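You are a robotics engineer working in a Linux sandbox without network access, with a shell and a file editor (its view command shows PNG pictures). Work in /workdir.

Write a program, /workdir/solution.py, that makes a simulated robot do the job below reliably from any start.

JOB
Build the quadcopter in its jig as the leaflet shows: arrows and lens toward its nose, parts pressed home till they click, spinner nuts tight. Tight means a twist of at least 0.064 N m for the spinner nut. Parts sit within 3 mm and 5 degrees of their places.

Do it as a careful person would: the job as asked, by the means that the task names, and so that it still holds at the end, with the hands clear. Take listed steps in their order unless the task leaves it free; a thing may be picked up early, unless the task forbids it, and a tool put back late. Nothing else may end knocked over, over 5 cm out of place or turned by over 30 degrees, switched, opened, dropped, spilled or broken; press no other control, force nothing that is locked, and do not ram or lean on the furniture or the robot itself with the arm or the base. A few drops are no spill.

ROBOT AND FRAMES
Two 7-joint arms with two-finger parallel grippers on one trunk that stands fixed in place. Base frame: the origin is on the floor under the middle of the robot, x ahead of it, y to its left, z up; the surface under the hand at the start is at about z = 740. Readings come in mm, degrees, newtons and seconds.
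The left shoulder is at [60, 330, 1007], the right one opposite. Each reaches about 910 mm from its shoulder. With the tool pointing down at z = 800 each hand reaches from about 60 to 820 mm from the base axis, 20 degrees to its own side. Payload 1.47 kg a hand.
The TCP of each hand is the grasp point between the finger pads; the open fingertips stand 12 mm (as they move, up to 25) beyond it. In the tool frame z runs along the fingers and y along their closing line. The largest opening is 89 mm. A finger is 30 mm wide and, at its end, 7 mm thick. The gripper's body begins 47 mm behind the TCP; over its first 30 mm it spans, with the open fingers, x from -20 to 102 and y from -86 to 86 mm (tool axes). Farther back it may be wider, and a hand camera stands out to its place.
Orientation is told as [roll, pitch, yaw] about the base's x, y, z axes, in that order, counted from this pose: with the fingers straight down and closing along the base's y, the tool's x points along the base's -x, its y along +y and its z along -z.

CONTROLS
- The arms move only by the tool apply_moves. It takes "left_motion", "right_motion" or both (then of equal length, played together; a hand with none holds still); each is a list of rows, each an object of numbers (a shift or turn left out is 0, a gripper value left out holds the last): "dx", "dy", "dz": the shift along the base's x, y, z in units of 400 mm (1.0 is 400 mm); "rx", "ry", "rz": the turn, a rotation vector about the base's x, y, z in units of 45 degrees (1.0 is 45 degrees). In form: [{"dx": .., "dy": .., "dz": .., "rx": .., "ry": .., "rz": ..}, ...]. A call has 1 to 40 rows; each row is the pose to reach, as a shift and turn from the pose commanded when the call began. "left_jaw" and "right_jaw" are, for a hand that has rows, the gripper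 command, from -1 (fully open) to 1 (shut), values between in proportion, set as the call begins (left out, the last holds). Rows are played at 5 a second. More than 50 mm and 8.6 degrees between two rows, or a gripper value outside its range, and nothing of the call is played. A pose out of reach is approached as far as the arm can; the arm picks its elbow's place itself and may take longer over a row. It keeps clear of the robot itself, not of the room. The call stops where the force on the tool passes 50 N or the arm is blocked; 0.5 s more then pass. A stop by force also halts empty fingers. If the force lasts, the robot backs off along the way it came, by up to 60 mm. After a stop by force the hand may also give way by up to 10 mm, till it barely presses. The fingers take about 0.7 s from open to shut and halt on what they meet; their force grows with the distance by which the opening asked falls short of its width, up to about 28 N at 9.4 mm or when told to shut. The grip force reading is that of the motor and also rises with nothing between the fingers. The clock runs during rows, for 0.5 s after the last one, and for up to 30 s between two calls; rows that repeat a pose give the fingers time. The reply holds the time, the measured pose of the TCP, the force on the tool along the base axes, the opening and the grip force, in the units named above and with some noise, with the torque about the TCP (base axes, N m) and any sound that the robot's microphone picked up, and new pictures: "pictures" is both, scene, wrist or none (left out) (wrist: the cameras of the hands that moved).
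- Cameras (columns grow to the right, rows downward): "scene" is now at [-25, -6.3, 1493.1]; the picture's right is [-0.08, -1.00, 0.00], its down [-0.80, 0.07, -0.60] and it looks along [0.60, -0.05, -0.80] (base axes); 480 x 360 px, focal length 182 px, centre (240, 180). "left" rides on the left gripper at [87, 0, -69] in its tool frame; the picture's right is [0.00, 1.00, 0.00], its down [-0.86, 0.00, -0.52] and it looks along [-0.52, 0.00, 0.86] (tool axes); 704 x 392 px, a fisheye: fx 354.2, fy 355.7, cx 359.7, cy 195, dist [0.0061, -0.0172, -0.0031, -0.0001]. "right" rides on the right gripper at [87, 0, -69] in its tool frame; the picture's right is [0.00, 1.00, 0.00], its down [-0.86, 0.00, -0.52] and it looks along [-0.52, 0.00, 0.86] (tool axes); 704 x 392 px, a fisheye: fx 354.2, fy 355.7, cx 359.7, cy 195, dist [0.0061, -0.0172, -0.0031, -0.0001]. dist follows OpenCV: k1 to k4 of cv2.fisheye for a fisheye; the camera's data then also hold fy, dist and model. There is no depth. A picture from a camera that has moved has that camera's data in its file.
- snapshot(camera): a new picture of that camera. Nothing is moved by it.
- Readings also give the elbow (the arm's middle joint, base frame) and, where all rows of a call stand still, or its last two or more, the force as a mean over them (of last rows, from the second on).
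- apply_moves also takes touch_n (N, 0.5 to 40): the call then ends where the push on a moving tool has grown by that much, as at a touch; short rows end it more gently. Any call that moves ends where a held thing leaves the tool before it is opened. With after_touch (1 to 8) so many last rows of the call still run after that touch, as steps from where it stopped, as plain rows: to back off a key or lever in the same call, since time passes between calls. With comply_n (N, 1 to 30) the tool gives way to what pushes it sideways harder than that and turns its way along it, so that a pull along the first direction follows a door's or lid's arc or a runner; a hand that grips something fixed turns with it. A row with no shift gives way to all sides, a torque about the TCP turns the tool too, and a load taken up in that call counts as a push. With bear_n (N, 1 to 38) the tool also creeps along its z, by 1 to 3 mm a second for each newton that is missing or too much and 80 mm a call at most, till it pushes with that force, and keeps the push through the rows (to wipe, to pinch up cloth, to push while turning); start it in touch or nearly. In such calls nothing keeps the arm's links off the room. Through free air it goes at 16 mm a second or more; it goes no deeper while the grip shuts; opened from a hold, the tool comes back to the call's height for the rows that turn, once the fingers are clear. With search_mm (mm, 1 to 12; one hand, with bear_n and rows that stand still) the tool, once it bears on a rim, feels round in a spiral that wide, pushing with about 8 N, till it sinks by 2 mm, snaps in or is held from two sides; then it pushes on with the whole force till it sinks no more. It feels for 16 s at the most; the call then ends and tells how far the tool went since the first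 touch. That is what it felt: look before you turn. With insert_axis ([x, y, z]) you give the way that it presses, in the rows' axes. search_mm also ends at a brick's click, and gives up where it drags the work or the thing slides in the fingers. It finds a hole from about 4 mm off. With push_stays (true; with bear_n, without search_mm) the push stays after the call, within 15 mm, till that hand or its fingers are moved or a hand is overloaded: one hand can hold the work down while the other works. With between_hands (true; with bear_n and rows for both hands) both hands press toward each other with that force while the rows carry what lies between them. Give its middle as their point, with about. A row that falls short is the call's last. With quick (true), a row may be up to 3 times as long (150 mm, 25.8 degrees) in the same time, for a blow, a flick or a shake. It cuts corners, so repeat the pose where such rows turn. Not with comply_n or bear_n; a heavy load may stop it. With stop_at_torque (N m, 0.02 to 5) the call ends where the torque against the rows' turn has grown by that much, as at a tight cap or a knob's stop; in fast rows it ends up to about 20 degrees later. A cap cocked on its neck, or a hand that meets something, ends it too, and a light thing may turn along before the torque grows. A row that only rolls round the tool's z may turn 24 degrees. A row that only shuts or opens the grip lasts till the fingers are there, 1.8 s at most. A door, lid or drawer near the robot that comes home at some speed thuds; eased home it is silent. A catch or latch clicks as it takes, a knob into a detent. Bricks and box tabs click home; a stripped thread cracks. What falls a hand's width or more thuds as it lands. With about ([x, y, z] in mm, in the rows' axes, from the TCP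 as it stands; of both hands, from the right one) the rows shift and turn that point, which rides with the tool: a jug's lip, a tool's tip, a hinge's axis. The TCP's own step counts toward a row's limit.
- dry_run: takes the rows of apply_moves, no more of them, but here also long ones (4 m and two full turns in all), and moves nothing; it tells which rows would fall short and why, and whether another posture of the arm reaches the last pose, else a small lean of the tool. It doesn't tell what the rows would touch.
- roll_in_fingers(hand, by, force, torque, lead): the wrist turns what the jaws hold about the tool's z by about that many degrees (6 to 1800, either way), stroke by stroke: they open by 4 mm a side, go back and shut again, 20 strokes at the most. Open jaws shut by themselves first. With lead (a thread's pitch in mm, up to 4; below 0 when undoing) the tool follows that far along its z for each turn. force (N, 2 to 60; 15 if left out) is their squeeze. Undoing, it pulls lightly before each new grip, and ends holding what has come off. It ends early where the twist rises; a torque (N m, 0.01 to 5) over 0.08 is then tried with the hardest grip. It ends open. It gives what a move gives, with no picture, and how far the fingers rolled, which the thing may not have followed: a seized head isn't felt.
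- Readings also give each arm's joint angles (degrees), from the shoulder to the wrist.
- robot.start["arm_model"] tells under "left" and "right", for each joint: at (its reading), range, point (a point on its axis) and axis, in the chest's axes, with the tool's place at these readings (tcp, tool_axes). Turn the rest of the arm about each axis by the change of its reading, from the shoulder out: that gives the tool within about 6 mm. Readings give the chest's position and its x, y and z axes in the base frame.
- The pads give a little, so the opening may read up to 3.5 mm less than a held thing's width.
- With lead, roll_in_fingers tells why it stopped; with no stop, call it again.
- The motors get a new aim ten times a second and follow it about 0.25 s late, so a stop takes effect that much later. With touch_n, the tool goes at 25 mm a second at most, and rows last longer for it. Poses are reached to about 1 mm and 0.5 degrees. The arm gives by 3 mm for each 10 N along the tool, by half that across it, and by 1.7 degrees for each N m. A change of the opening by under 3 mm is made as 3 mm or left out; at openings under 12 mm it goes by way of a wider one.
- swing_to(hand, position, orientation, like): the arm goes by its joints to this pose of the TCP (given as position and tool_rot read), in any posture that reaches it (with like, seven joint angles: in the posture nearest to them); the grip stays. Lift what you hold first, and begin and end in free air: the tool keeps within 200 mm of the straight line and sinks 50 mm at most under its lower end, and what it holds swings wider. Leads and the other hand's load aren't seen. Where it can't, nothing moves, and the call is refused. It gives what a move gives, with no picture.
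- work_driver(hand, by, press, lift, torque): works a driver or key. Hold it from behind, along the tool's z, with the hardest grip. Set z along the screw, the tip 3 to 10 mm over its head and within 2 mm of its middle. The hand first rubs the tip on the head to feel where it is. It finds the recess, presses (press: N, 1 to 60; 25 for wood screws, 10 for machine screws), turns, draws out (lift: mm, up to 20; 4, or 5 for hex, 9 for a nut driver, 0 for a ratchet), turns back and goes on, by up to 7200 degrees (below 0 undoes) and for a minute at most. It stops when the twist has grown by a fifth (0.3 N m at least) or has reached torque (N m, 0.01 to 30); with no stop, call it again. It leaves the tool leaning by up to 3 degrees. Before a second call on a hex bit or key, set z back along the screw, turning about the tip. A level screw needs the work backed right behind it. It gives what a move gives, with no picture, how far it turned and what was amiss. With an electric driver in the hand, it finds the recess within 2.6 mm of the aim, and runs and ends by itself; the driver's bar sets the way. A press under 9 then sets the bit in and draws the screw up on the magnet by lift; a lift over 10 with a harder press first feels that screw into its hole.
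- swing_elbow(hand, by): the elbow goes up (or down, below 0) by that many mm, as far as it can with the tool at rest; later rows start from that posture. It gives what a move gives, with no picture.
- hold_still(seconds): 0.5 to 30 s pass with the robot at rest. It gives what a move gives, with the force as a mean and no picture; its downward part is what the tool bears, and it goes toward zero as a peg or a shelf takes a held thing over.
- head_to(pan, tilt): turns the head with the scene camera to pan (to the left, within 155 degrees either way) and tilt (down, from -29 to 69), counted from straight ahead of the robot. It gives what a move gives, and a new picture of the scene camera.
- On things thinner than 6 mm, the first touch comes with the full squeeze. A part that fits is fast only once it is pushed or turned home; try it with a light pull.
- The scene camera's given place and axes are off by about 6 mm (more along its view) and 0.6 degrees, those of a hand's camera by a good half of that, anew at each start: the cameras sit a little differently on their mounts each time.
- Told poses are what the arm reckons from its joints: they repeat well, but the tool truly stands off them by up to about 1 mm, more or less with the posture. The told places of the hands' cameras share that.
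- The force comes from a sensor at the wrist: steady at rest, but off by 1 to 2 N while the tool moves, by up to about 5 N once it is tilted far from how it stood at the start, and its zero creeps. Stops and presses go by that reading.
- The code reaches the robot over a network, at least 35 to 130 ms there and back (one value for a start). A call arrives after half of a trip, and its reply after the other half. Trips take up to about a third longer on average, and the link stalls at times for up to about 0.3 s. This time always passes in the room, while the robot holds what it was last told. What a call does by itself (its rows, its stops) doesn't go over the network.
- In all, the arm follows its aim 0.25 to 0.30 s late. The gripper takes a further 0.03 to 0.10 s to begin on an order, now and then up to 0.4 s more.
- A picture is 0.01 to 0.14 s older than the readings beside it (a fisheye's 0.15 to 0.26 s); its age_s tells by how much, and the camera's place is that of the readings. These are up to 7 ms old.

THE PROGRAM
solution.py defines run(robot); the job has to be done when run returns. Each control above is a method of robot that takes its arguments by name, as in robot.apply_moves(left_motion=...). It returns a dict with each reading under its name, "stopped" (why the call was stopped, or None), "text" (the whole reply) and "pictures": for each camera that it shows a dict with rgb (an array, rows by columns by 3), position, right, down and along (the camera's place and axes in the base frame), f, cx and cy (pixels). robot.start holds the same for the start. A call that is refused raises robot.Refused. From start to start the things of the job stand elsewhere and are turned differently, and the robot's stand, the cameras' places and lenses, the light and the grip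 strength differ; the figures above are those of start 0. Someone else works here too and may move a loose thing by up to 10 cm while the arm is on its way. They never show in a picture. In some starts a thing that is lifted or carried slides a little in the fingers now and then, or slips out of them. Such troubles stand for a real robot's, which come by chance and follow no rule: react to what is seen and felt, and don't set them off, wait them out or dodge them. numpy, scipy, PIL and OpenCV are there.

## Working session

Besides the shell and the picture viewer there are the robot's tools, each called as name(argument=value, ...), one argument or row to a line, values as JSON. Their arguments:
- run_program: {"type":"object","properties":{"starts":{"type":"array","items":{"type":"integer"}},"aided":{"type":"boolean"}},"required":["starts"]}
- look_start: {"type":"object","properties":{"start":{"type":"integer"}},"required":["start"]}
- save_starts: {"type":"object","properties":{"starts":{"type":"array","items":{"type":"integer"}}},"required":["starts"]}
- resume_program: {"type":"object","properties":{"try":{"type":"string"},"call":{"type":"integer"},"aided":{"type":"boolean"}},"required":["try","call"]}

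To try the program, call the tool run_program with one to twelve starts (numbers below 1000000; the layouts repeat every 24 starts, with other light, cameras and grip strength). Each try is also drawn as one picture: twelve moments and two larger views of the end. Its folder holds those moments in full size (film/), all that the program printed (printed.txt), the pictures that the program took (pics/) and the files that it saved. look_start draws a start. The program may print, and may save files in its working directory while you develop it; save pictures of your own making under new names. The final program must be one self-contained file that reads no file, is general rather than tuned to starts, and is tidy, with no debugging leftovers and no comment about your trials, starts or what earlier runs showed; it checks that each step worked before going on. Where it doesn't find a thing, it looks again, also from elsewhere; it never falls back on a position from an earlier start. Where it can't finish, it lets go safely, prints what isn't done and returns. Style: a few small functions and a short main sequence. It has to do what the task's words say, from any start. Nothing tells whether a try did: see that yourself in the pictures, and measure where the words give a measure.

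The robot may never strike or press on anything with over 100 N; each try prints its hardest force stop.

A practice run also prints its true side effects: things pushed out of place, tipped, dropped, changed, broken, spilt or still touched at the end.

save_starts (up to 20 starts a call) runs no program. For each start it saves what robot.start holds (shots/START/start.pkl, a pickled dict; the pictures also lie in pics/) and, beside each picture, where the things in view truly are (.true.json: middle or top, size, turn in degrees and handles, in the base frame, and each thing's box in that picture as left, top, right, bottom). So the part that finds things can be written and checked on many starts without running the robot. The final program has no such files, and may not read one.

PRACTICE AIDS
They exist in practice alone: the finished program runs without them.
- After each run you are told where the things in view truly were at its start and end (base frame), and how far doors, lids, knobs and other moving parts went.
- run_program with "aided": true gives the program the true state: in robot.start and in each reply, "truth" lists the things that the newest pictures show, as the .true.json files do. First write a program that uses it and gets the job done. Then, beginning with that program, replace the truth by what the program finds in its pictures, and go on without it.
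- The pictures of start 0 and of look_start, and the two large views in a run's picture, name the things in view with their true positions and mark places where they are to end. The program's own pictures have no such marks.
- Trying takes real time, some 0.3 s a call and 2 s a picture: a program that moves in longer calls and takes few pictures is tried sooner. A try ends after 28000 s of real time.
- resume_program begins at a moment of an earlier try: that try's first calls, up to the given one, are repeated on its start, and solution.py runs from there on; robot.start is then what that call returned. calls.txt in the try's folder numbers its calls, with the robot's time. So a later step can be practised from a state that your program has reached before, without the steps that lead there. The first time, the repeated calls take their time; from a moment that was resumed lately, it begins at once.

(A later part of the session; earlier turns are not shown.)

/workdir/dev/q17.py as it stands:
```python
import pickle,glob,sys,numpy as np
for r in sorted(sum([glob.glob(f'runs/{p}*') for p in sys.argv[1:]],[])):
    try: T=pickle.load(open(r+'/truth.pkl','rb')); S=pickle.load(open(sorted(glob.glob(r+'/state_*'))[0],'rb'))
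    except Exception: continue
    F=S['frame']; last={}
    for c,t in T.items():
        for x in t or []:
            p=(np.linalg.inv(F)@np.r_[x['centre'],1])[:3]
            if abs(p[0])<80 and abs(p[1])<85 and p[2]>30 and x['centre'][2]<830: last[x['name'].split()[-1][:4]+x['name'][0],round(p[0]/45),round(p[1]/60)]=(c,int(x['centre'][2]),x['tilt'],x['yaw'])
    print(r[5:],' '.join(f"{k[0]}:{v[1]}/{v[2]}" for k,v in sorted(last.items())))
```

```bash
cd /workdir; ls; ls runs | tail -20; wc -l src/*.py; tail -30 runs/053_start153/log.txt; cat runs/053_start153/printed.txt | tail -20
```

```text
dev
pics
runs
shots
solution.py
src
start0
v
048_start121
048_start122
048_start124
048_start128
048_start135
048_start137
048_start141
048_start142
049_start135
050_start135
051_start135
052_start135
053_start149
053_start150
053_start151
053_start153
053_start156
053_start160
053_start163
053_start167
  108 src/10_geometry.py
  114 src/20_shapes.py
  133 src/25_parts.py
  229 src/30_arm.py
  311 src/40_vision.py
  169 src/50_bench.py
  225 src/60_plan.py
  267 src/70_work.py
  300 src/80_build.py
 1856 total
[1213s c615]   feel False [567.  191.3 794.3] F[0.2 0.4 0. ] w49.9
[1220s c620]   in hand [-0.4 -0.   0.3 -0.1  0.2 -0.2] 0.89 rival 0.70 [627.8  21.  818.8] truth[627.  21. 819.] yaw-90.0 tilt0
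[1220s c620]   frame [-0.5 -0.3  0.1 -0.  -0.  -0.1]
[1226s c625]   feel False [627.9  20.5 813.3] F[0.  0.7 3. ] w49.9
[1231s c627]   heard snap
[1237s c630]   press ((16, 20, 24), np.float64(-0.1)) {} True (8, np.float64(9.4)) [627.   20.7 812.3] F[1.7 1.  1.4] w49.9
[1237s c630]   withdraw; from aim [ -1.1   0.1 -11.7]
[1240s c632] INSTALL puck@[ 706.4 -272.3  748. ] tilt0 seat [-42.    0.   58.5] call 630
[1240s c632]  move fit puck@[ 706.4 -272.3  748. ] tilt0 right lean 0>0 w22 cost0.9 end [657.8  21.  798.5] tilt0 tip [0. 0. 5.]
[1253s c640]   sight [-0.2 -0.2 -0.  -0.  -0.  -2.7] 0.45 puck@[ 706.3 -272.5  747.9] tilt0 
[1261s c645]   feel False [ 705.9 -272.5  770.4] F[0.3 0.6 0.7] w32.0
[1263s c646]   close True 22.0 [ 705.9 -272.5  770.4] F[0.3 0.6 0.8] w22.1
[1265s c647]   feel False [ 706.  -272.5  795.9] F[0.3 0.5 0.4] w22.1
[1268s c650] DROP puck [-52.8  -3.6 106.7]
[1274s c653] PRINT Trying the puck again: it slipped out of the fingers. 
[1297s c666]   examine False puck@[682.2  81.6 766.5] tilt78 0.22 
[1297s c666]   examine False puck@[674.   66.  760.1] tilt13 0.27 
[1321s c675]   examine False puck@[684.8 -49.1 761. ] tilt90 0.24 truth[656.  20. 809.] yaw-107.0 tilt90
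[1321s c675]   examine False puck@[691.7  86.1 745.6] tilt57 0.23 truth[656.  20. 809.] yaw-107.0 tilt90
[1390s c714]   examine False puck@[682.1 -31.5 769.6] tilt23 0.26 
[1408s c722]   examine False puck@[673.7  98.6 761. ] tilt90 0.23 
[1408s c722]   examine False puck@[572.2 -22.  834.5] tilt119 0.27 
[1424s c727]   examine False puck@[840.7  91.5 751. ] tilt90 0.13 
[1451s c743]   examine False puck@[570.1 -29.5 759.7] tilt86 0.33 
[1451s c743]   examine False puck@[681.4 -29.5 773.4] tilt14 0.29 
[1451s c743]   examine False puck@[667.4  81.6 762.1] tilt75 0.30 
[1451s c743]   examine False puck@[550.4  94.3 781.4] tilt167 0.29 
[1542s c787]   examine False puck@[690.9 -12.3 841.9] tilt4 0.33 
[1542s c787]   examine False puck@[708.2 539.8 751. ] tilt90 0.38 
[1542s c787]   examine False puck@[662.2  75.4 761.4] tilt68 0.29 
c120 Trying the motor again: it slipped out of the fingers.
c249 Trying the motor again: it slipped out of the fingers.
c345 Trying the motor again: it slipped out of the fingers.
c422 Trying the speed controller again: it slipped out of the fingers.
c572 Trying the camera again: it slipped out of the fingers.
c653 Trying the puck again: it slipped out of the fingers.
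```

```bash
cd /workdir; cat src/70_work.py
```

```text
# ---------------------------------------------------------------- the bench

SURE, CERTAIN, CLOSE = 0.4, 0.55, 255
# The hands keep to this area about the frame. A wall may stand just beyond it.
KIT_AREA = box(720, 1200, 0)
SURVEYS = [((480, 330), (770, 330), (770, 70), (550, 70)), ((560, 200), (620, 330), (780, 220), (620, 20))]


class Bench:
    """The two hands, and what is known of the table."""

    def __init__(self, robot):
        self.hands = [Hand(robot, side) for side in SHOULDERS]
        self.frame, self.fixtures = None, []
        self.parts, self.views = [], []
        self.leaflets = self.clutter = NOTHING
        self.bounds = box((0, 1000), 960, 0)

    def others(self, part):
        return [other for other in self.parts if other is not part and not other.lost]

    def terrain(self, hand, but=None, more=(), margin=9):
        """What is in a hand's way: the things on the table, the other hand at home, and all beyond the kit's area."""
        bodies = [carry(thing.pose, solid.corners) for thing in (*self.fixtures, *self.others(but), *more)
                  for solid in thing.shape.solids]
        (_, right, _), (back, left, _) = self.bounds.min(0), self.bounds.max(0)
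        idle = next(other.home for other in self.hands if other is not hand)
        bodies += [box((back, 2000), 2000, 4000), box(4000, (left, 1000), 4000), box(4000, (-1000, right), 4000),
                   box((-400, 110), 190, 2000) + idle[:3, 3]]
        elbow_room = (left if hand.side == "left" else -right) + 20 - abs(SHOULDERS[hand.side][1])
        return Terrain(hand.side, elbow_room, bodies, np.vstack([self.leaflets, self.clutter]), margin)

    def travel(self, hand, goal, part=None, hold=None):
        """Takes a hand to the goal, with the part that it holds, once the other hand is out of the way."""
        for other in self.hands:
            if other is not hand and distance(other.pose, other.home) > 30:
                follow(other, other.home, *plan_route(other, self.terrain(other), other.home, NOTHING))
        load = carry(hold, part.shape.surface[::4]) if part else NOTHING
        follow(hand, goal, *plan_route(hand, self.terrain(hand, part), goal, load))

    def nearest_first(self, point):
        return sorted(self.hands, key=lambda hand: np.linalg.norm(point - SHOULDERS[hand.side]))

    def gaze(self, point, hands=None, besides=None, **choices):
        """A close view of a point, as a list that is empty if there is none. Besides other views, it is a slanting one."""
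        avoided = [] if besides is None else [-UP, *[point - view.camera[:3, 3] for view in besides]]
        for hand in hands or self.nearest_first(point):
            poses, terrain = viewpoints(hand, point, **choices), self.terrain(hand)
            room = terrain.headroom(terrain.wide, poses, np.vstack(gripper_points(FULL_OPENING, 0)))
            poses = [pose for pose in poses[(terrain.strain(poses) < 0.7) & (room > 25)]
                     if all(angle((pose @ hand.lens)[:3, 2], sight) > 30 for sight in avoided)]
            for pose in poses[:3]:
                with suppress(NoWay):
                    self.travel(hand, pose)
                    if hand.opening < 60:
                        hand.grip(FULL_OPENING)
                    return [hand.look()]
        return []

    def survey(self, spots):
        """Views of the whole table from high above. Each hand starts and ends at home."""
        views = []
        for hand in self.hands:
            hand.grip(FULL_OPENING)
            pictures = []
            for x, y in spots:
                hand.swing(viewpoints(hand, np.array([x, y * np.sign(hand.home[1, 3]), TABLE]), [380], [0])[1])
                pictures.append(hand.picture())
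            hand.swing(hand.home)
            colours = np.vstack([picture["rgb"][20:240:4, 100:600:4] for picture in pictures]) + 1.0
            hand.cast = np.median(colours / colours.mean(2, keepdims=True), (0, 1)).astype(np.float32)
            views += [View(hand, picture, hand.opening) for picture in pictures]
        return views

    def far_corner(self, hand):
        """A view of the table beside and behind the leaflet, on this hand's side."""
        point = self.frame.middle + (170, 340 * np.sign(hand.home[1, 3]), -30)
        return self.gaze(point, [hand], ranges=(360, 300))

    def go_home(self):
        for hand in self.hands:
            if distance(hand.pose, hand.home) > 30:
                self.travel(hand, hand.home)

    def map_table(self, frames):
        """Sets the cameras right on the frame, and maps the rack and whatever else stands about."""
        self.frame = Thing(FRAME, calibrate(self.views, frames))
        self.fixtures, self.bounds = [self.frame, Thing(JIG, self.frame.pose)], self.frame.middle + KIT_AREA
        self.views = [View(view.hand, view.picture, view.opening) for view in self.views]
        score, pose = find_rack([view.without(self.fixtures) for view in self.views], self.frame.pose)
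        if score < SURE:
            raise Setback("the propellers' rack was not found")
        self.fixtures.append(Thing(RACK, pose))
        self.leaflets, self.clutter = skyline(self.views)
        self.claim(*self.fixtures)

    def claim(self, *things):
        """Takes known things off the map of unknown ones."""
        self.clutter = self.clutter[gap(self.clutter, np.vstack([thing.points for thing in things])) > 22]

    def get_bearings(self):
        for hand in self.hands:
            hand.swing(shift(130, 0, 50) @ hand.home)
        for spots in SURVEYS:
            self.views += self.survey(spots)
            fits = {hand: find_frame([view for view in self.views if view.hand is hand]) for hand in self.hands}
            if all(score > 0.3 for score, _ in fits.values()):
                break
        else:
            raise Setback("the frame was not found")
        self.map_table({hand: pose for hand, (_, pose) in fits.items()})
        for hand in self.hands:
            for rolls in (-85, -60, -30), (85, 60, 30):
                self.views += self.gaze(self.frame.middle, [hand], rolls=rolls)
            self.views += self.far_corner(hand)
        self.map_table(dict.fromkeys(self.hands, self.frame.pose))

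    def seen_apart(self, views, part):
        """The views, blind to the things that might be taken for a part, but not to those that it may lie on."""
        if part.tumbled:
            apart = [other for other in self.others(part) if other.seat is None or other.kind is part.kind]
            return [view.without(apart) for view in views]
        return [view.without(self.fixtures[:2 if part.kind.supplied is ON_RACK else 3] + self.others(part)) for view in views]

    def ground(self, points):
        """How high the plate is that lies under each point: the jig's, the rack's, or none."""
        plates = [(thing.shape.solids[0], carry(inverse(thing.pose), points)) for thing in self.fixtures[1:]]
        return np.max([plate.corners[:, 2].max() * (plate.depth(at * (1, 1, 0) + UP) > 0) for plate, at in plates], 0)

    def examine(self, part, point):
        """How well a part fits about this point when seen from close by, as (likeness, pose, views)."""
        close = lambda: [view for view in nearest(self.views, point) if view.range_to(point) < CLOSE]
        for count in range(3 if part.tumbled else 1):
            if len(close()) <= count:
                self.views += self.gaze(point, besides=close() if count else None)
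        views, reach = nearest(self.views, point), max(6, part.shape.radius / 4)
        if part.tumbled:
            props = np.vstack([thing.points for thing in self.fixtures + self.others(part)])
            score, pose = loose_fit(self.seen_apart(views, part), part.kind, point, self.ground, props)
        else:
            score, pose = resting_fit(self.seen_apart(views, part), part.kind, point, part.rests, reach, self.ground(point))
        points = carry(pose, part.shape.corners)
        sunk = np.percentile(TABLE + self.ground(points) - points[:, 2], 98)
        return score - 0.1 * (not close()), raised(pose, np.clip(sunk, 0, 3)), views[:2]

    def search(self, part):
        """Looks for a part in the views at hand and checks the likeliest places; tells whether it is found."""
        fits = candidates(self.seen_apart(self.views, part), part, self.frame.middle + 0.95 * KIT_AREA)
        if part.tumbled:
            fits = ranked((score + 0.2 * ramp(np.linalg.norm(point - part.middle), 200, 60), point) for score, point in fits)
        found = [(SURE, None, [])]
        for score, point in fits[:4]:
            if score > 0.6 * SURE and ranked(found)[0][0] < CERTAIN:
                found.append(self.examine(part, point))
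        _, pose, views = ranked(found)[0]
        if views:
            part.pose, part.views, part.lost = pose, views, False
            self.claim(part)
        return bool(views)

    def fresh_views(self):
        """Sets of new views to find a part in: of the whole table, and then also from close by all round the frame."""
        for spots, reach in zip(SURVEYS * 2, (70, 130, 45, 200)):
            self.go_home()
            views = self.survey(spots) + [view for hand in self.hands for view in self.far_corner(hand)]
            yield views
            yield views + [view for point in carry(self.frame.pose, lathe((reach, 10), sides=4)) for view in self.gaze(point)]

    def find(self, part):
        """Finds a part, looking again and from elsewhere if need be."""
        for views in chain([self.views], self.fresh_views()):
            self.views = views
            if self.search(part):
                return
        raise DeadEnd(f"the {part.kind.name} was not found")

    def take_stock(self):
        """Finds every part of the kit, those with a colour of their own first."""
        for name, _ in sorted(SEATS, key=lambda seat: KINDS[seat[0]].shape.solids[0].colour not in HUES):
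            part = Thing(KINDS[name].shape, None, KINDS[name])
            self.find(part)
            self.parts.append(part)
            if part.shape is DECK:
                self.fixtures.append(Thing(STAND, raised(part.pose, TABLE - part.pose[2, 3])))
        self.views = []

    def sight(self, part, view):
        """Corrects the pose of a part by a new view of it."""
        views, expected = self.seen_apart([view, *part.views], part), part.pose
        turned = [nudge(expected, part.shape.solids[0].middle, (0, 0, 0, 0, 0, a)) for a in (90, 180, 270)]
        fits = [best_fit(views[:1], part.shape, poses, 6) for poses in ([expected], turned)]
        backing = [score + np.mean([scan([one], part.shape, [pose], 2.4)[0][0] for one in views]) for score, pose in fits]
        score, pose = fits[int(backing[1] > backing[0] + 0.08)]
        pose = min((pose @ twin for twin in part.kind.twins), key=lambda same: twist(same, expected))
        moved = distance(pose, expected) > 4 or twist(pose, expected) > 10
        part.lost = score < SURE or (moved and score < CERTAIN)
        if part.lost:
            raise Setback("it does not lie where it was expected")
        unmoved = distance(pose, expected) < 2 and twist(pose, expected) < 6
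        part.pose, part.views = refine(views[:3], part.shape, pose) if unmoved else pose, [view, *part.views[:2]]

    def recover(self, part):
        """Finds a part that is not where it was."""
        self.views = self.gaze(part.middle * (1, 1, 0) + TABLE * UP, ranges=(300, 250))
        self.find(part)

    def free_spots(self, part, hand, seat):
        """Bare spots in front of the robot, handy for this hand and for the one nearest the seat, and new to the part."""
        spots = np.array(list(product(range(350, 560, 20), range(-340, 341, 20), [TABLE])))
        taken = np.vstack([self.clutter, *[thing.points for thing in self.fixtures + self.others(part)]])
        room = gap(spots, taken) - part.shape.radius
        reach = [np.linalg.norm(spots - SHOULDERS[one.side], axis=1) for one in (hand, self.nearest_first(seat[:3, 3])[0])]
        costs = sum(((span - 500) / 130) ** 2 for span in reach) + (np.clip(70 - room, 0, None) / 35) ** 2
        costs += np.linalg.norm(spots - part.middle, axis=1) / 500 + (np.clip(430 - spots[:, 0], 0, None) / 90) ** 2
        costs += sum((gap(spots, stay[None]) < 60) + (spots[:, 1] / 300) ** 2 for stay in part.stays)
        chosen = []
        for k in np.argsort(costs):
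            if room[k] > 25 and len(chosen) < 5 and all(np.linalg.norm(spots[k] - spots[j]) > 70 for j in chosen):
                chosen.append(k)
        return spots[chosen], costs[chosen]

    def plan_fitting(self, part, seat):
        """The best move that takes a part straight to its seat, or None."""
        ends = np.array([self.frame.pose @ seat @ twin for twin in part.kind.twins])
        choice, leans = grips(part.kind.name), (50, 65 if part.shape is ANTENNA else 20)
        return cheapest(plan_move(hand, self.terrain(hand, part), part, choice, ends, leans, firmly=True) for hand in self.hands)

    def plan_pushing(self, part):
        """A push that slides a part toward more room, as (hand, tool pose, way); or None."""
        things, low = self.fixtures + self.others(part), part.points[:, 2]
        points = np.vstack([self.clutter, self.leaflets, *[thing.points for thing in things]])
        tall, level = points[points[:, 2] > low.min() + 5], np.vstack([thing.points for thing in things])
        level = np.vstack([self.clutter, self.leaflets, level[(level[:, 2] > low.min() + 2) & (level[:, 2] < low.max() - 1)]])
        reach = lambda point: min(np.linalg.norm(point - shoulder) for shoulder in SHOULDERS.values())
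        merit = lambda point: min(gap(point, tall), 70) / 12 - max(reach(point) - 600, 0) / 60
        ways = [way for way in lathe((50, 0), (25, 0), sides=12) if merit(part.middle + way) > merit(part.middle)
                and gap(part.points + way * np.array([0.4, 0.7, 1])[:, None, None], level).min() > min(3, gap(part.points, level).min())]
        pushes = []
        for hand in self.hands:
            terrain = self.terrain(hand, part, margin=4)
            for way in ways:
                cost, tool = plan_push(hand, terrain, part, way)
                cost += sum(way @ earlier > 0.9 * way @ way for earlier in part.pushes)
                pushes.append((merit(part.middle + way) - cost, hand, tool, way))
        return next((push for merit, *push in ranked(pushes) if np.isfinite(merit)), None)

    def plan_staging(self, part, seat, roughly=False, **surroundings):
        """The best move that sets a part down at a free spot, as nearly upright as it can be got; or None."""
        kind, seat = part.kind, self.frame.pose @ seat
        rests = list(product(kind.tilts, [0]))
        choice, ways = grips(kind.name), (rests[0], *kind.rocking, *rests[1:])
        if roughly:
            choice, ways = rough_grips(part), [(shift(*-part.pose[:3, 3]) @ part.pose, 0)]
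        choices = [(hand, self.terrain(hand, part, **surroundings), *self.free_spots(part, hand, seat)) for hand in self.hands]
        for way in ways:
            rest, moves = lying_about(kind.shape, np.zeros(3), [way])[0], []
            for hand, terrain, spots, costs in choices:
                ends = np.array([shift(x, y) @ turn(z=a) @ rest for x, y, _ in spots for a in range(0, 360, 20)])
                askew = [min(twist(end @ twin, seat) for twin in kind.twins[::len(kind.twins) // 4 or 1]) for end in ends]
                averted = 3 * ramp(dot(ends[:, :2, 2], unit(ends[:, :2, 3] - SHOULDERS[hand.side][:2]))[:, 0], -0.3, -1)
                extra = 0.5 * costs.repeat(18) + np.array(askew) / 180 + averted
                moves.append(plan_move(hand, terrain, part, choice, ends, (65, 70), extra))
            if any(moves):
                return cheapest(moves)
        return None
```

```bash
cd /workdir; cat src/80_build.py
```

```text
# ---------------------------------------------------------------- building

PUSHES, FIRM_PUSHES = (16, 20, 24), (20, 26, 32)
TIGHT, NUT_LEAD, NUT_WIDTH = 0.064, 0.8, 15.6
ATTEMPTS, STROKES = 30, 36


class Builder(Bench):
    """The steps of the work. Each raises a Setback where it fails, with the hand empty and clear."""

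    def pick(self, part, move):
        """Lifts a part, once a last look has shown it in its place; returns its pose in the tool's axes."""
        hand, grip, part.pose = move.hand, move.grip, move.start
        opening = self.terrain(hand, part).opening(part.pose @ grip, move.width)
        hand.grip(opening)
        self.travel(hand, part.pose @ grip @ shift(z=-STANDOFF))
        self.sight(part, hand.look())
        if distance(part.pose, move.start) > 4 or twist(part.pose, move.start) > 10:
            raise Setback("it has shifted")
        tool = part.pose @ grip
        hand.settle(tool @ shift(z=-30))
        # What has to turn in the fingers only does so cleanly if they reach right down to the surface under it.
        hand.feel(tool[:3, 3] - hand.pose[:3, 3] - (0 if move.firm else 2) * UP, 5)
        held = distance(hand.pose, tool) < 2.7 and hand.close_on(move.width * move.firm, move.width)
        across, _, deeper = (inverse(tool) @ hand.pose)[:3, 3]
        if not held or hand.feel(25 * UP, 20, pace=5):
            part.lost = part.tumbled = True
            hand.withdraw(opening)
            raise Setback("the fingers did not get hold of it")
        part.views = []
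        return shift(-across, 0, -deeper) @ inverse(grip)

    def handle(self, part, move, finish):
        """Picks a part up and finishes the move with it. If that fails, the part is put back where it was."""
        part.attempts.append(move)
        hand, hold = move.hand, self.pick(part, move)
        try:
            finish(part, move, hold)
            part.attempts.pop()
        except Setback:
            if hand.holding:
                self.put_back(part, move, hold)
            elif hand.dropped:
                part.pose, part.lost, part.tumbled = hand.pose @ hold, True, True
                hand.grip(move.width)
            hand.load = None
            raise

    def put_back(self, part, move, hold):
        hand, part.lost, part.tumbled = move.hand, True, True
        try:
            hand.move(raised(hand.aim, 25), pace=15)
            self.set_down(part, move._replace(end=move.start), hold)
        except Setback:
            if hand.holding:
                hand.feel(-hand.pose[2, 3] * UP + TABLE * UP)
                hand.withdraw(move.width + USUAL_PLAY)
            part.pose = hand.pose @ hold

    def set_down(self, part, move, hold):
        """Sets a held part down, and looks how it has come to rest."""
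        hand, tool = move.hand, move.end @ inverse(hold)
        self.travel(hand, raised(tool, 20), part, hold)
        hand.feel(tool[:3, 3] - hand.pose[:3, 3] - 1.5 * UP, 3)
        # A propeller that is pinched by the edges of a blade rolls on to its side.
        rolled = part.kind.supplied is ON_RACK and hand.opening < move.width - 7
        part.pose = raised(move.end @ part.kind.tilts[1], 6.3) if rolled else righted(move.end)
        part.tumbled = part.lost = True
        part.stays.append(part.middle)
        hand.grip(self.terrain(hand, part).opening(tool, move.width))
        hand.withdraw()
        self.views = [hand.look()]
        views = self.seen_apart(self.views, part)
        score, pose = best_fit(views, part.shape, [part.pose], 4)
        if score > max(SURE, resting_fit(views, part.kind, part.core, part.rests, 12)[0] - 0.1):
            part.pose, part.views, part.lost = pose, self.views, False

    def frame_seen(self, views, *hiding):
        """The pose of the frame as these views have it, which takes in the small errors of the arm and the camera."""
        fitted = [part for part in self.parts if part.seat is not None]
        return refine([view.without([*fitted, *hiding]) for view in views], FRAME, self.frame.pose, (1, 1, 0.2, 0.05, 0.05, 0.3))

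    def in_hand(self, part, hand, view, hold):
        """Just how a held part sits in the fingers by this view. If it has slid, it is to be gripped anew."""
        shape, pose, axes = part.shape, hand.pose @ hold, hand.pose
        spin = 4 if part.kind.supplied is ON_RACK else 0.5
        if spin > 1:
            pose = scan([view], shape, [pose @ turn(z=a) for a in range(-24, 25, 4)], 0)[0][1]
        firm = refine([view], shape, pose, (1.2, 0.7, 0.2, 0.3, 1, spin), axes)
        slides = [nudge(pose, shape.solids[0].middle, (0, 0, z, 0, a, 0), axes)
                  for z in (3.5, 5, 7, 10) for a in (-10, -5, 0, 5, 10)]
        score, rival = likeness([view], shape, firm)[0], scan([view], shape, slides, 1.2, axes[:3, :2].T)[0][0]
        if max(rival, 0.5 * SURE) > score + 0.04 * len(part.attempts):
            raise Setback("it has slid in the fingers")
        return inverse(hand.pose) @ firm

    def fit(self, part, move, hold):
        """Brings a held part over its seat, lines it up by a picture, and presses it home."""
        hand, kind, seat = move.hand, part.kind, inverse(self.frame.pose) @ move.end
        self.travel(hand, raised(move.end, kind.entry + 12) @ inverse(hold), part, hold)
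        view, zero, hand.clicked = hand.look(), hand.force[2], False
        hold = hold if part.shape is NUT else self.in_hand(part, hand, view, hold)
        tool = self.frame_seen([view], Thing(part.shape, hand.pose @ hold)) @ seat @ inverse(hold)
        height = lambda: hand.pose[2, 3] - tool[2, 3]
        astray = lambda: np.hypot(*(hand.pose - tool)[:2, 3]) > (7 if kind.clicks else 5)
        short = lambda: not hand.clicked and height() > max(2.8, kind.entry / 2)
        hand.settle(raised(tool, kind.entry + 4))
        hand.feel(-(kind.entry + 5) * UP)
        if height() > kind.entry + 2.8:
            raise Setback("it has slid in the fingers")
        for _ in range(2):
            if short() and not astray():
                hand.press([12], zero, search_mm=4)
        if not (short() or astray() or hand.clicked or part.shape is NUT):
            hand.press(PUSHES if kind.clicks else PUSHES[1:2], zero)
        if not hand.clicked and (short() or hand.dropped or astray()):
            raise Setback("it did not go into its seat")
        if not hand.clicked and height() < -6:
            self.offset_seen(part, seat, [hand.look()])
        opening = self.terrain(hand, part).opening(tool, move.width)
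        part.pose, part.seat = move.end, seat
        hand.withdraw(opening)
        part.fast = hand.clicked

    def secure(self, part):
        """Sees to it that a part which is in its seat is fast there. One that isn't is to be taken anew."""
        try:
            if part.shape is NUT:
                part.fast = self.tighten(part)
            elif part.kind.supplied is ON_RACK:
                part.fast = self.sits_home(part, 5)
            else:
                part.fast = self.sits_home(part) and not part.kind.clicks or self.push_home(part) or self.sits_home(part)
            if not part.fast and part.shape is not NUT:
                raise Unseated("it does not sit home")
        except Unseated:
            part.seat, part.lost, part.tumbled = None, True, True
            raise

    def sits_home(self, part, play=2):
        """Whether a part is seen all the way down in its seat. In doubt, a second view decides."""
        hand = min(self.hands, key=lambda hand: distance(hand.pose, part.pose))
        views = [hand.look()] if distance(hand.pose, part.pose) < 130 else self.gaze(part.middle)
        with suppress(Unseated):
            if self.offset_seen(part, part.seat, views) < 0.75 * play:
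                return True
        return self.offset_seen(part, part.seat, views + self.gaze(part.middle, besides=views)) < play

    def offset_seen(self, part, seat, views):
        """How far above its seat the views show a part."""
        if not views:
            raise Setback("no hand could look at it")
        seat = self.frame_seen(views) @ seat
        score, pose = best_fit(views, part.shape, [raised(seat, z) for z in (0, 2, 4, 7)], 1.2, (0.4, 0.4, 3, 1, 1, 2))
        if score < 0.7 * SURE:
            raise Unseated("it is not to be seen in its seat")
        return pose[2, 3] - seat[2, 3]

    def take_stance(self, part, point, depth, width, rolls=(0,)):
        """Brings a hand over a fitted part, along a line through this point; returns the hand and its pose at work."""
        choices = []
        for hand in self.hands:
            poses, terrain = stances(hand, point, fingertips(width) - depth), self.terrain(hand, part)
            costs = np.mean([terrain.cost(poses @ turn(z=roll), width) for roll in rolls], 0) + (lean(poses) / 4) ** 2
            choices.append((costs.min() + distance(hand.pose, part.pose) / 500, hand, poses[costs.argmin()]))
        cost, hand, tool = min(choices, key=lambda choice: choice[0])
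        if not np.isfinite(cost):
            raise Setback("no hand can get at it")
        hand.grip(width and width + 8)
        self.travel(hand, tool @ shift(z=-STANDOFF))
        tool = self.frame_seen([hand.look()]) @ inverse(self.frame.pose) @ tool
        hand.settle(tool @ shift(z=-18))
        return hand, tool

    def push_home(self, part):
        """Presses on a fitted part with the shut fingers; tells whether it clicked."""
        hand, _ = self.take_stance(part, carry(part.pose, part.shape.corners[:, 2].max() * UP), -3, 0)
        zero, hand.clicked = hand.force[2], False
        hand.feel(-35 * UP)
        hand.press(FIRM_PUSHES, zero)
        hand.withdraw()
        return hand.clicked

    def tighten(self, nut):
        """Screws a nut down its shaft until the fingers slip on it. Once it bears, its twist is read all along the stroke."""
        hand, tool = self.take_stance(nut, carry(nut.pose, 6.5 * UP), 4, NUT_WIDTH, range(-90, 1, 18))
        hand.settle(tool)
        felt = 0
        try:
            for stroke in range(STROKES):
                bearing = felt > 0.5 * TIGHT
                felt = hand.wring(raised(tool, -min(2.5, stroke * NUT_LEAD / 4)), NUT_WIDTH + 8, 11 if bearing else 1)
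                if hand.opening < NUT_WIDTH - 3:
                    raise Unseated("it is not on its shaft")
                if bearing and felt > 1.05 * TIGHT:
                    return True
            return False
        finally:
            hand.withdraw(NUT_WIDTH + 8)

    def push_clear(self, part, hand, tool, way):
        """Slides a part over the table with the shut fingers."""
        part.pushes.append(way)
        hand.grip(0)
        self.travel(hand, raised(tool, STANDOFF))
        hand.settle(raised(tool, 20))
        hand.feel(-23 * UP, 3)
        part.pose, part.lost, part.tumbled = shift(*0.7 * way) @ part.pose, True, True
        hand.feel(way, 12)
        hand.move(raised(hand.aim, STANDOFF), pace=15)

    def make_room(self, part):
        """Frees a part that can't be gripped: moves a neighbour away, grips with less room to spare, or pushes it clear."""
        for other in sorted(self.others(part), key=lambda other: gap(other.points, part.points).min()):
            move = other.seat is None and gap(other.points, part.points).min() < 45 and self.plan_staging(other, LEVEL)
            if move:
                return self.handle(other, move, self.set_down)
        for roughly, margin in (False, 3), (True, 9), (True, 3):
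            if move := self.plan_staging(part, LEVEL, roughly, margin=margin):
                return self.handle(part, move, self.set_down)
        if push := self.plan_pushing(part):
            return self.push_clear(part, *push)
        part.lost = True
        raise Setback("no way to grip it was found")

    def stage(self, part, seat):
        """One move toward having the part upright at a handy spot."""
        if move := self.plan_staging(part, seat):
            self.handle(part, move, self.set_down)
        else:
            self.make_room(part)

    def persist(self, part, step):
        """Repeats a step with a part until the step tells that it is done."""
        for _ in range(ATTEMPTS):
            try:
                for lost in [other for other in self.parts if other.lost]:
                    self.recover(lost)
                if step():
                    return
            except Setback as setback:
                print(f"Trying the {part.kind.name} again: {setback}.")
        raise DeadEnd(f"the {part.kind.name} could not be fitted")

    def install(self, part, seat):
        """One step toward having the part fast in its seat; tells whether it is. A place that keeps failing is given up."""
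        failures = sum(distance(move.start, part.pose) < 20 for move in part.attempts)
        if part.seat is not None:
            self.secure(part)
        elif move := failures % 4 < 3 and self.plan_fitting(part, seat):
            self.handle(part, move, self.fit)
        else:
            self.stage(part, seat)
        return part.fast

    def fetch_early(self, part):
        """Moves a part if the parts that are fitted before it would keep the hands from it; tells whether it may stay."""
        last = max(k for k, (name, _) in enumerate(SEATS) if name == part.kind.name)
        earlier = [Thing(KINDS[name].shape, self.frame.pose @ seat) for name, seat in SEATS[:last]]
        if gap(part.middle, self.frame.points) > 90 or self.plan_staging(part, LEVEL, more=earlier):
            return True
        self.stage(part, LEVEL)
        return False

    def build(self, step):
        """Does one step of the leaflet. Parts that lie on top of others go first, each to the nearest free seat."""
        free = list(step)
        while free:
            pairs = [(part, k) for part in self.parts for k, (name, _) in enumerate(free)
                     if part.seat is None and part.kind.name == name]
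            part, k = min(pairs, key=lambda pair: distance(pair[0].pose, self.frame.pose @ free[pair[1]][1]) - 100 * pair[0].middle[2])
            seat = free.pop(k)[1]
            self.persist(part, lambda: self.install(part, seat))

    def stand_down(self):
        """Takes the hands clear, and tells what is left to do."""
        for hand in self.hands:
            with suppress(Setback):
                hand.move(raised(hand.aim, 40))
        with suppress(Setback):
            self.go_home()
        left = Counter(name for name, _ in SEATS) - Counter(part.kind.name for part in self.parts if part.fast)
        print(f"Not fitted: {', '.join(f'{n} x {name}' for name, n in left.items())}." if left else "The quadcopter is built.")


def run(robot):
    builder = Builder(robot)
    try:
        builder.get_bearings()
        builder.take_stock()
        for part in builder.parts:
            with suppress(DeadEnd):
                builder.persist(part, lambda: builder.fetch_early(part))
        for step in LEAFLET:
            builder.build(step)
    except (Setback, DeadEnd) as reason:
        print(f"Stopped: {reason}.")
    builder.stand_down()
```

```bash
cd /workdir; ls -la runs/053_start153 | head -20; ls runs/053_start153/pics | wc -l; tail -5 runs/053_start153/calls.txt; grep -c "" runs/053_start1*/log.txt; grep -n "heard pop" runs/053_*/log.txt; python dev/q17.py 053
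```

```text
total 3820
drwxr-xr-x   4 agent agent    4096 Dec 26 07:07 .
drwxr-xr-x 142 agent agent    4096 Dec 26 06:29 ..
-rw-r--r--   1 agent agent   18094 Jan  1  1970 calls.txt
drwxr-xr-x   2 agent agent    4096 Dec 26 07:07 film
-rw-r--r--   1 agent agent 1177912 Jan  1  1970 film.png
-rw-r--r--   1 agent agent   23991 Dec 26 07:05 log.txt
drwxr-xr-x   2 agent agent   12288 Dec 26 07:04 pics
-rw-r--r--   1 agent agent     371 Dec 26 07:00 printed.txt
-rw-r--r--   1 agent agent  107411 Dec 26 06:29 solution.py
-rw-r--r--   1 agent agent  108825 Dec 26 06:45 state_101.pkl
-rw-r--r--   1 agent agent  108825 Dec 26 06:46 state_129.pkl
-rw-r--r--   1 agent agent  109051 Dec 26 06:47 state_160.pkl
-rw-r--r--   1 agent agent  109051 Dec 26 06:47 state_183.pkl
-rw-r--r--   1 agent agent  109211 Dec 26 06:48 state_207.pkl
-rw-r--r--   1 agent agent  109211 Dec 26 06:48 state_227.pkl
-rw-r--r--   1 agent agent  109211 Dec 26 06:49 state_256.pkl
-rw-r--r--   1 agent agent  109211 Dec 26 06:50 state_274.pkl
-rw-r--r--   1 agent agent  109371 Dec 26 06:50 state_300.pkl
-rw-r--r--   1 agent agent  109371 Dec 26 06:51 state_322.pkl
256
782 1535.7 s apply_moves
783 1538.3 s swing_to
784 1540.8 s swing_to
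785 1541.8 s apply_moves
786 1554.0 s swing_to
runs/053_start149/log.txt:641
runs/053_start150/log.txt:737
runs/053_start151/log.txt:577
runs/053_start153/log.txt:274
runs/053_start156/log.txt:553
runs/053_start160/log.txt:519
runs/053_start163/log.txt:575
runs/053_start167/log.txt:598
053_start149 antev:827/0 battd:809/0 camen:779/0 contf:783/0 contf:792/45 conts:775/0 deckt:819/0 deckt:799/0 framq:775/0 motob:786/0 motob:786/0 motob:786/0 motob:786/0 nuts:806/0 nuts:806/0 nuts:809/0 nuts:806/0 propg:792/0 propg:792/0 propp:792/0 propp:792/0 propp:792/0 puckn:806/0 recer:777/0
053_start150 battd:798/0 camen:778/0 camen:779/0 contf:783/0 conts:775/0 framq:775/0 motob:786/0 motob:786/0 motob:786/0 motob:786/0 nuts:809/0 nuts:806/0 nuts:806/0 nuts:806/0 propg:792/0 propg:792/0 propp:792/0 propp:792/0 puckn:794/1 recer:777/0
053_start151 antev:827/0 battd:809/0 camen:779/0 contf:783/0 conts:775/0 deckt:800/17 deckt:799/0 framq:775/0 motob:786/0 motob:786/0 motob:786/0 motob:786/0 nuts:826/0 nuts:809/0 nuts:806/0 nuts:806/0 nuts:806/0 propg:792/0 propg:792/0 propp:792/0 propp:792/0 puckn:806/0 recer:777/0
053_start156 antev:827/0 battd:809/0 camen:779/0 contf:783/0 conts:775/0 deckt:799/0 motob:804/0 motob:786/0 motob:786/0 motob:786/0 motob:786/0 nuts:809/0 nuts:806/0 nuts:806/0 nuts:806/0 propg:792/180 propg:792/0 propp:792/0 propp:792/0 puckn:806/0 recer:777/0
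053_start160 antev:827/0 battd:809/0 camen:779/0 contf:783/0 conts:775/0 deckt:799/0 framq:775/0 motob:786/0 motob:786/0 motob:786/0 motob:786/0 nuts:809/0 nuts:806/0 nuts:806/0 nuts:806/0 propg:792/0 propg:792/0 propp:792/0 puckn:806/0 recer:777/0
053_start163 antev:827/0 battd:779/90 battd:809/0 camen:779/0 contf:783/0 conts:775/0 deckt:799/0 framq:775/0 motob:786/0 motob:786/0 motob:786/0 motob:786/0 nuts:806/0 nuts:806/0 nuts:809/0 nuts:806/0 propg:792/180 propg:792/0 propp:792/0 propp:792/180 puckn:806/0 recer:777/0
053_start167 antev:827/0 battd:809/0 camen:779/0 contf:783/0 conts:775/0 deckt:799/0 framq:775/0 motob:786/0 motob:786/0 motob:786/0 motob:786/0 nuts:809/0 nuts:806/0 nuts:806/0 nuts:806/0 propg:792/0 propg:792/0 propp:792/0 propp:792/0 propp:792/180 puckn:806/0 recer:777/0
```

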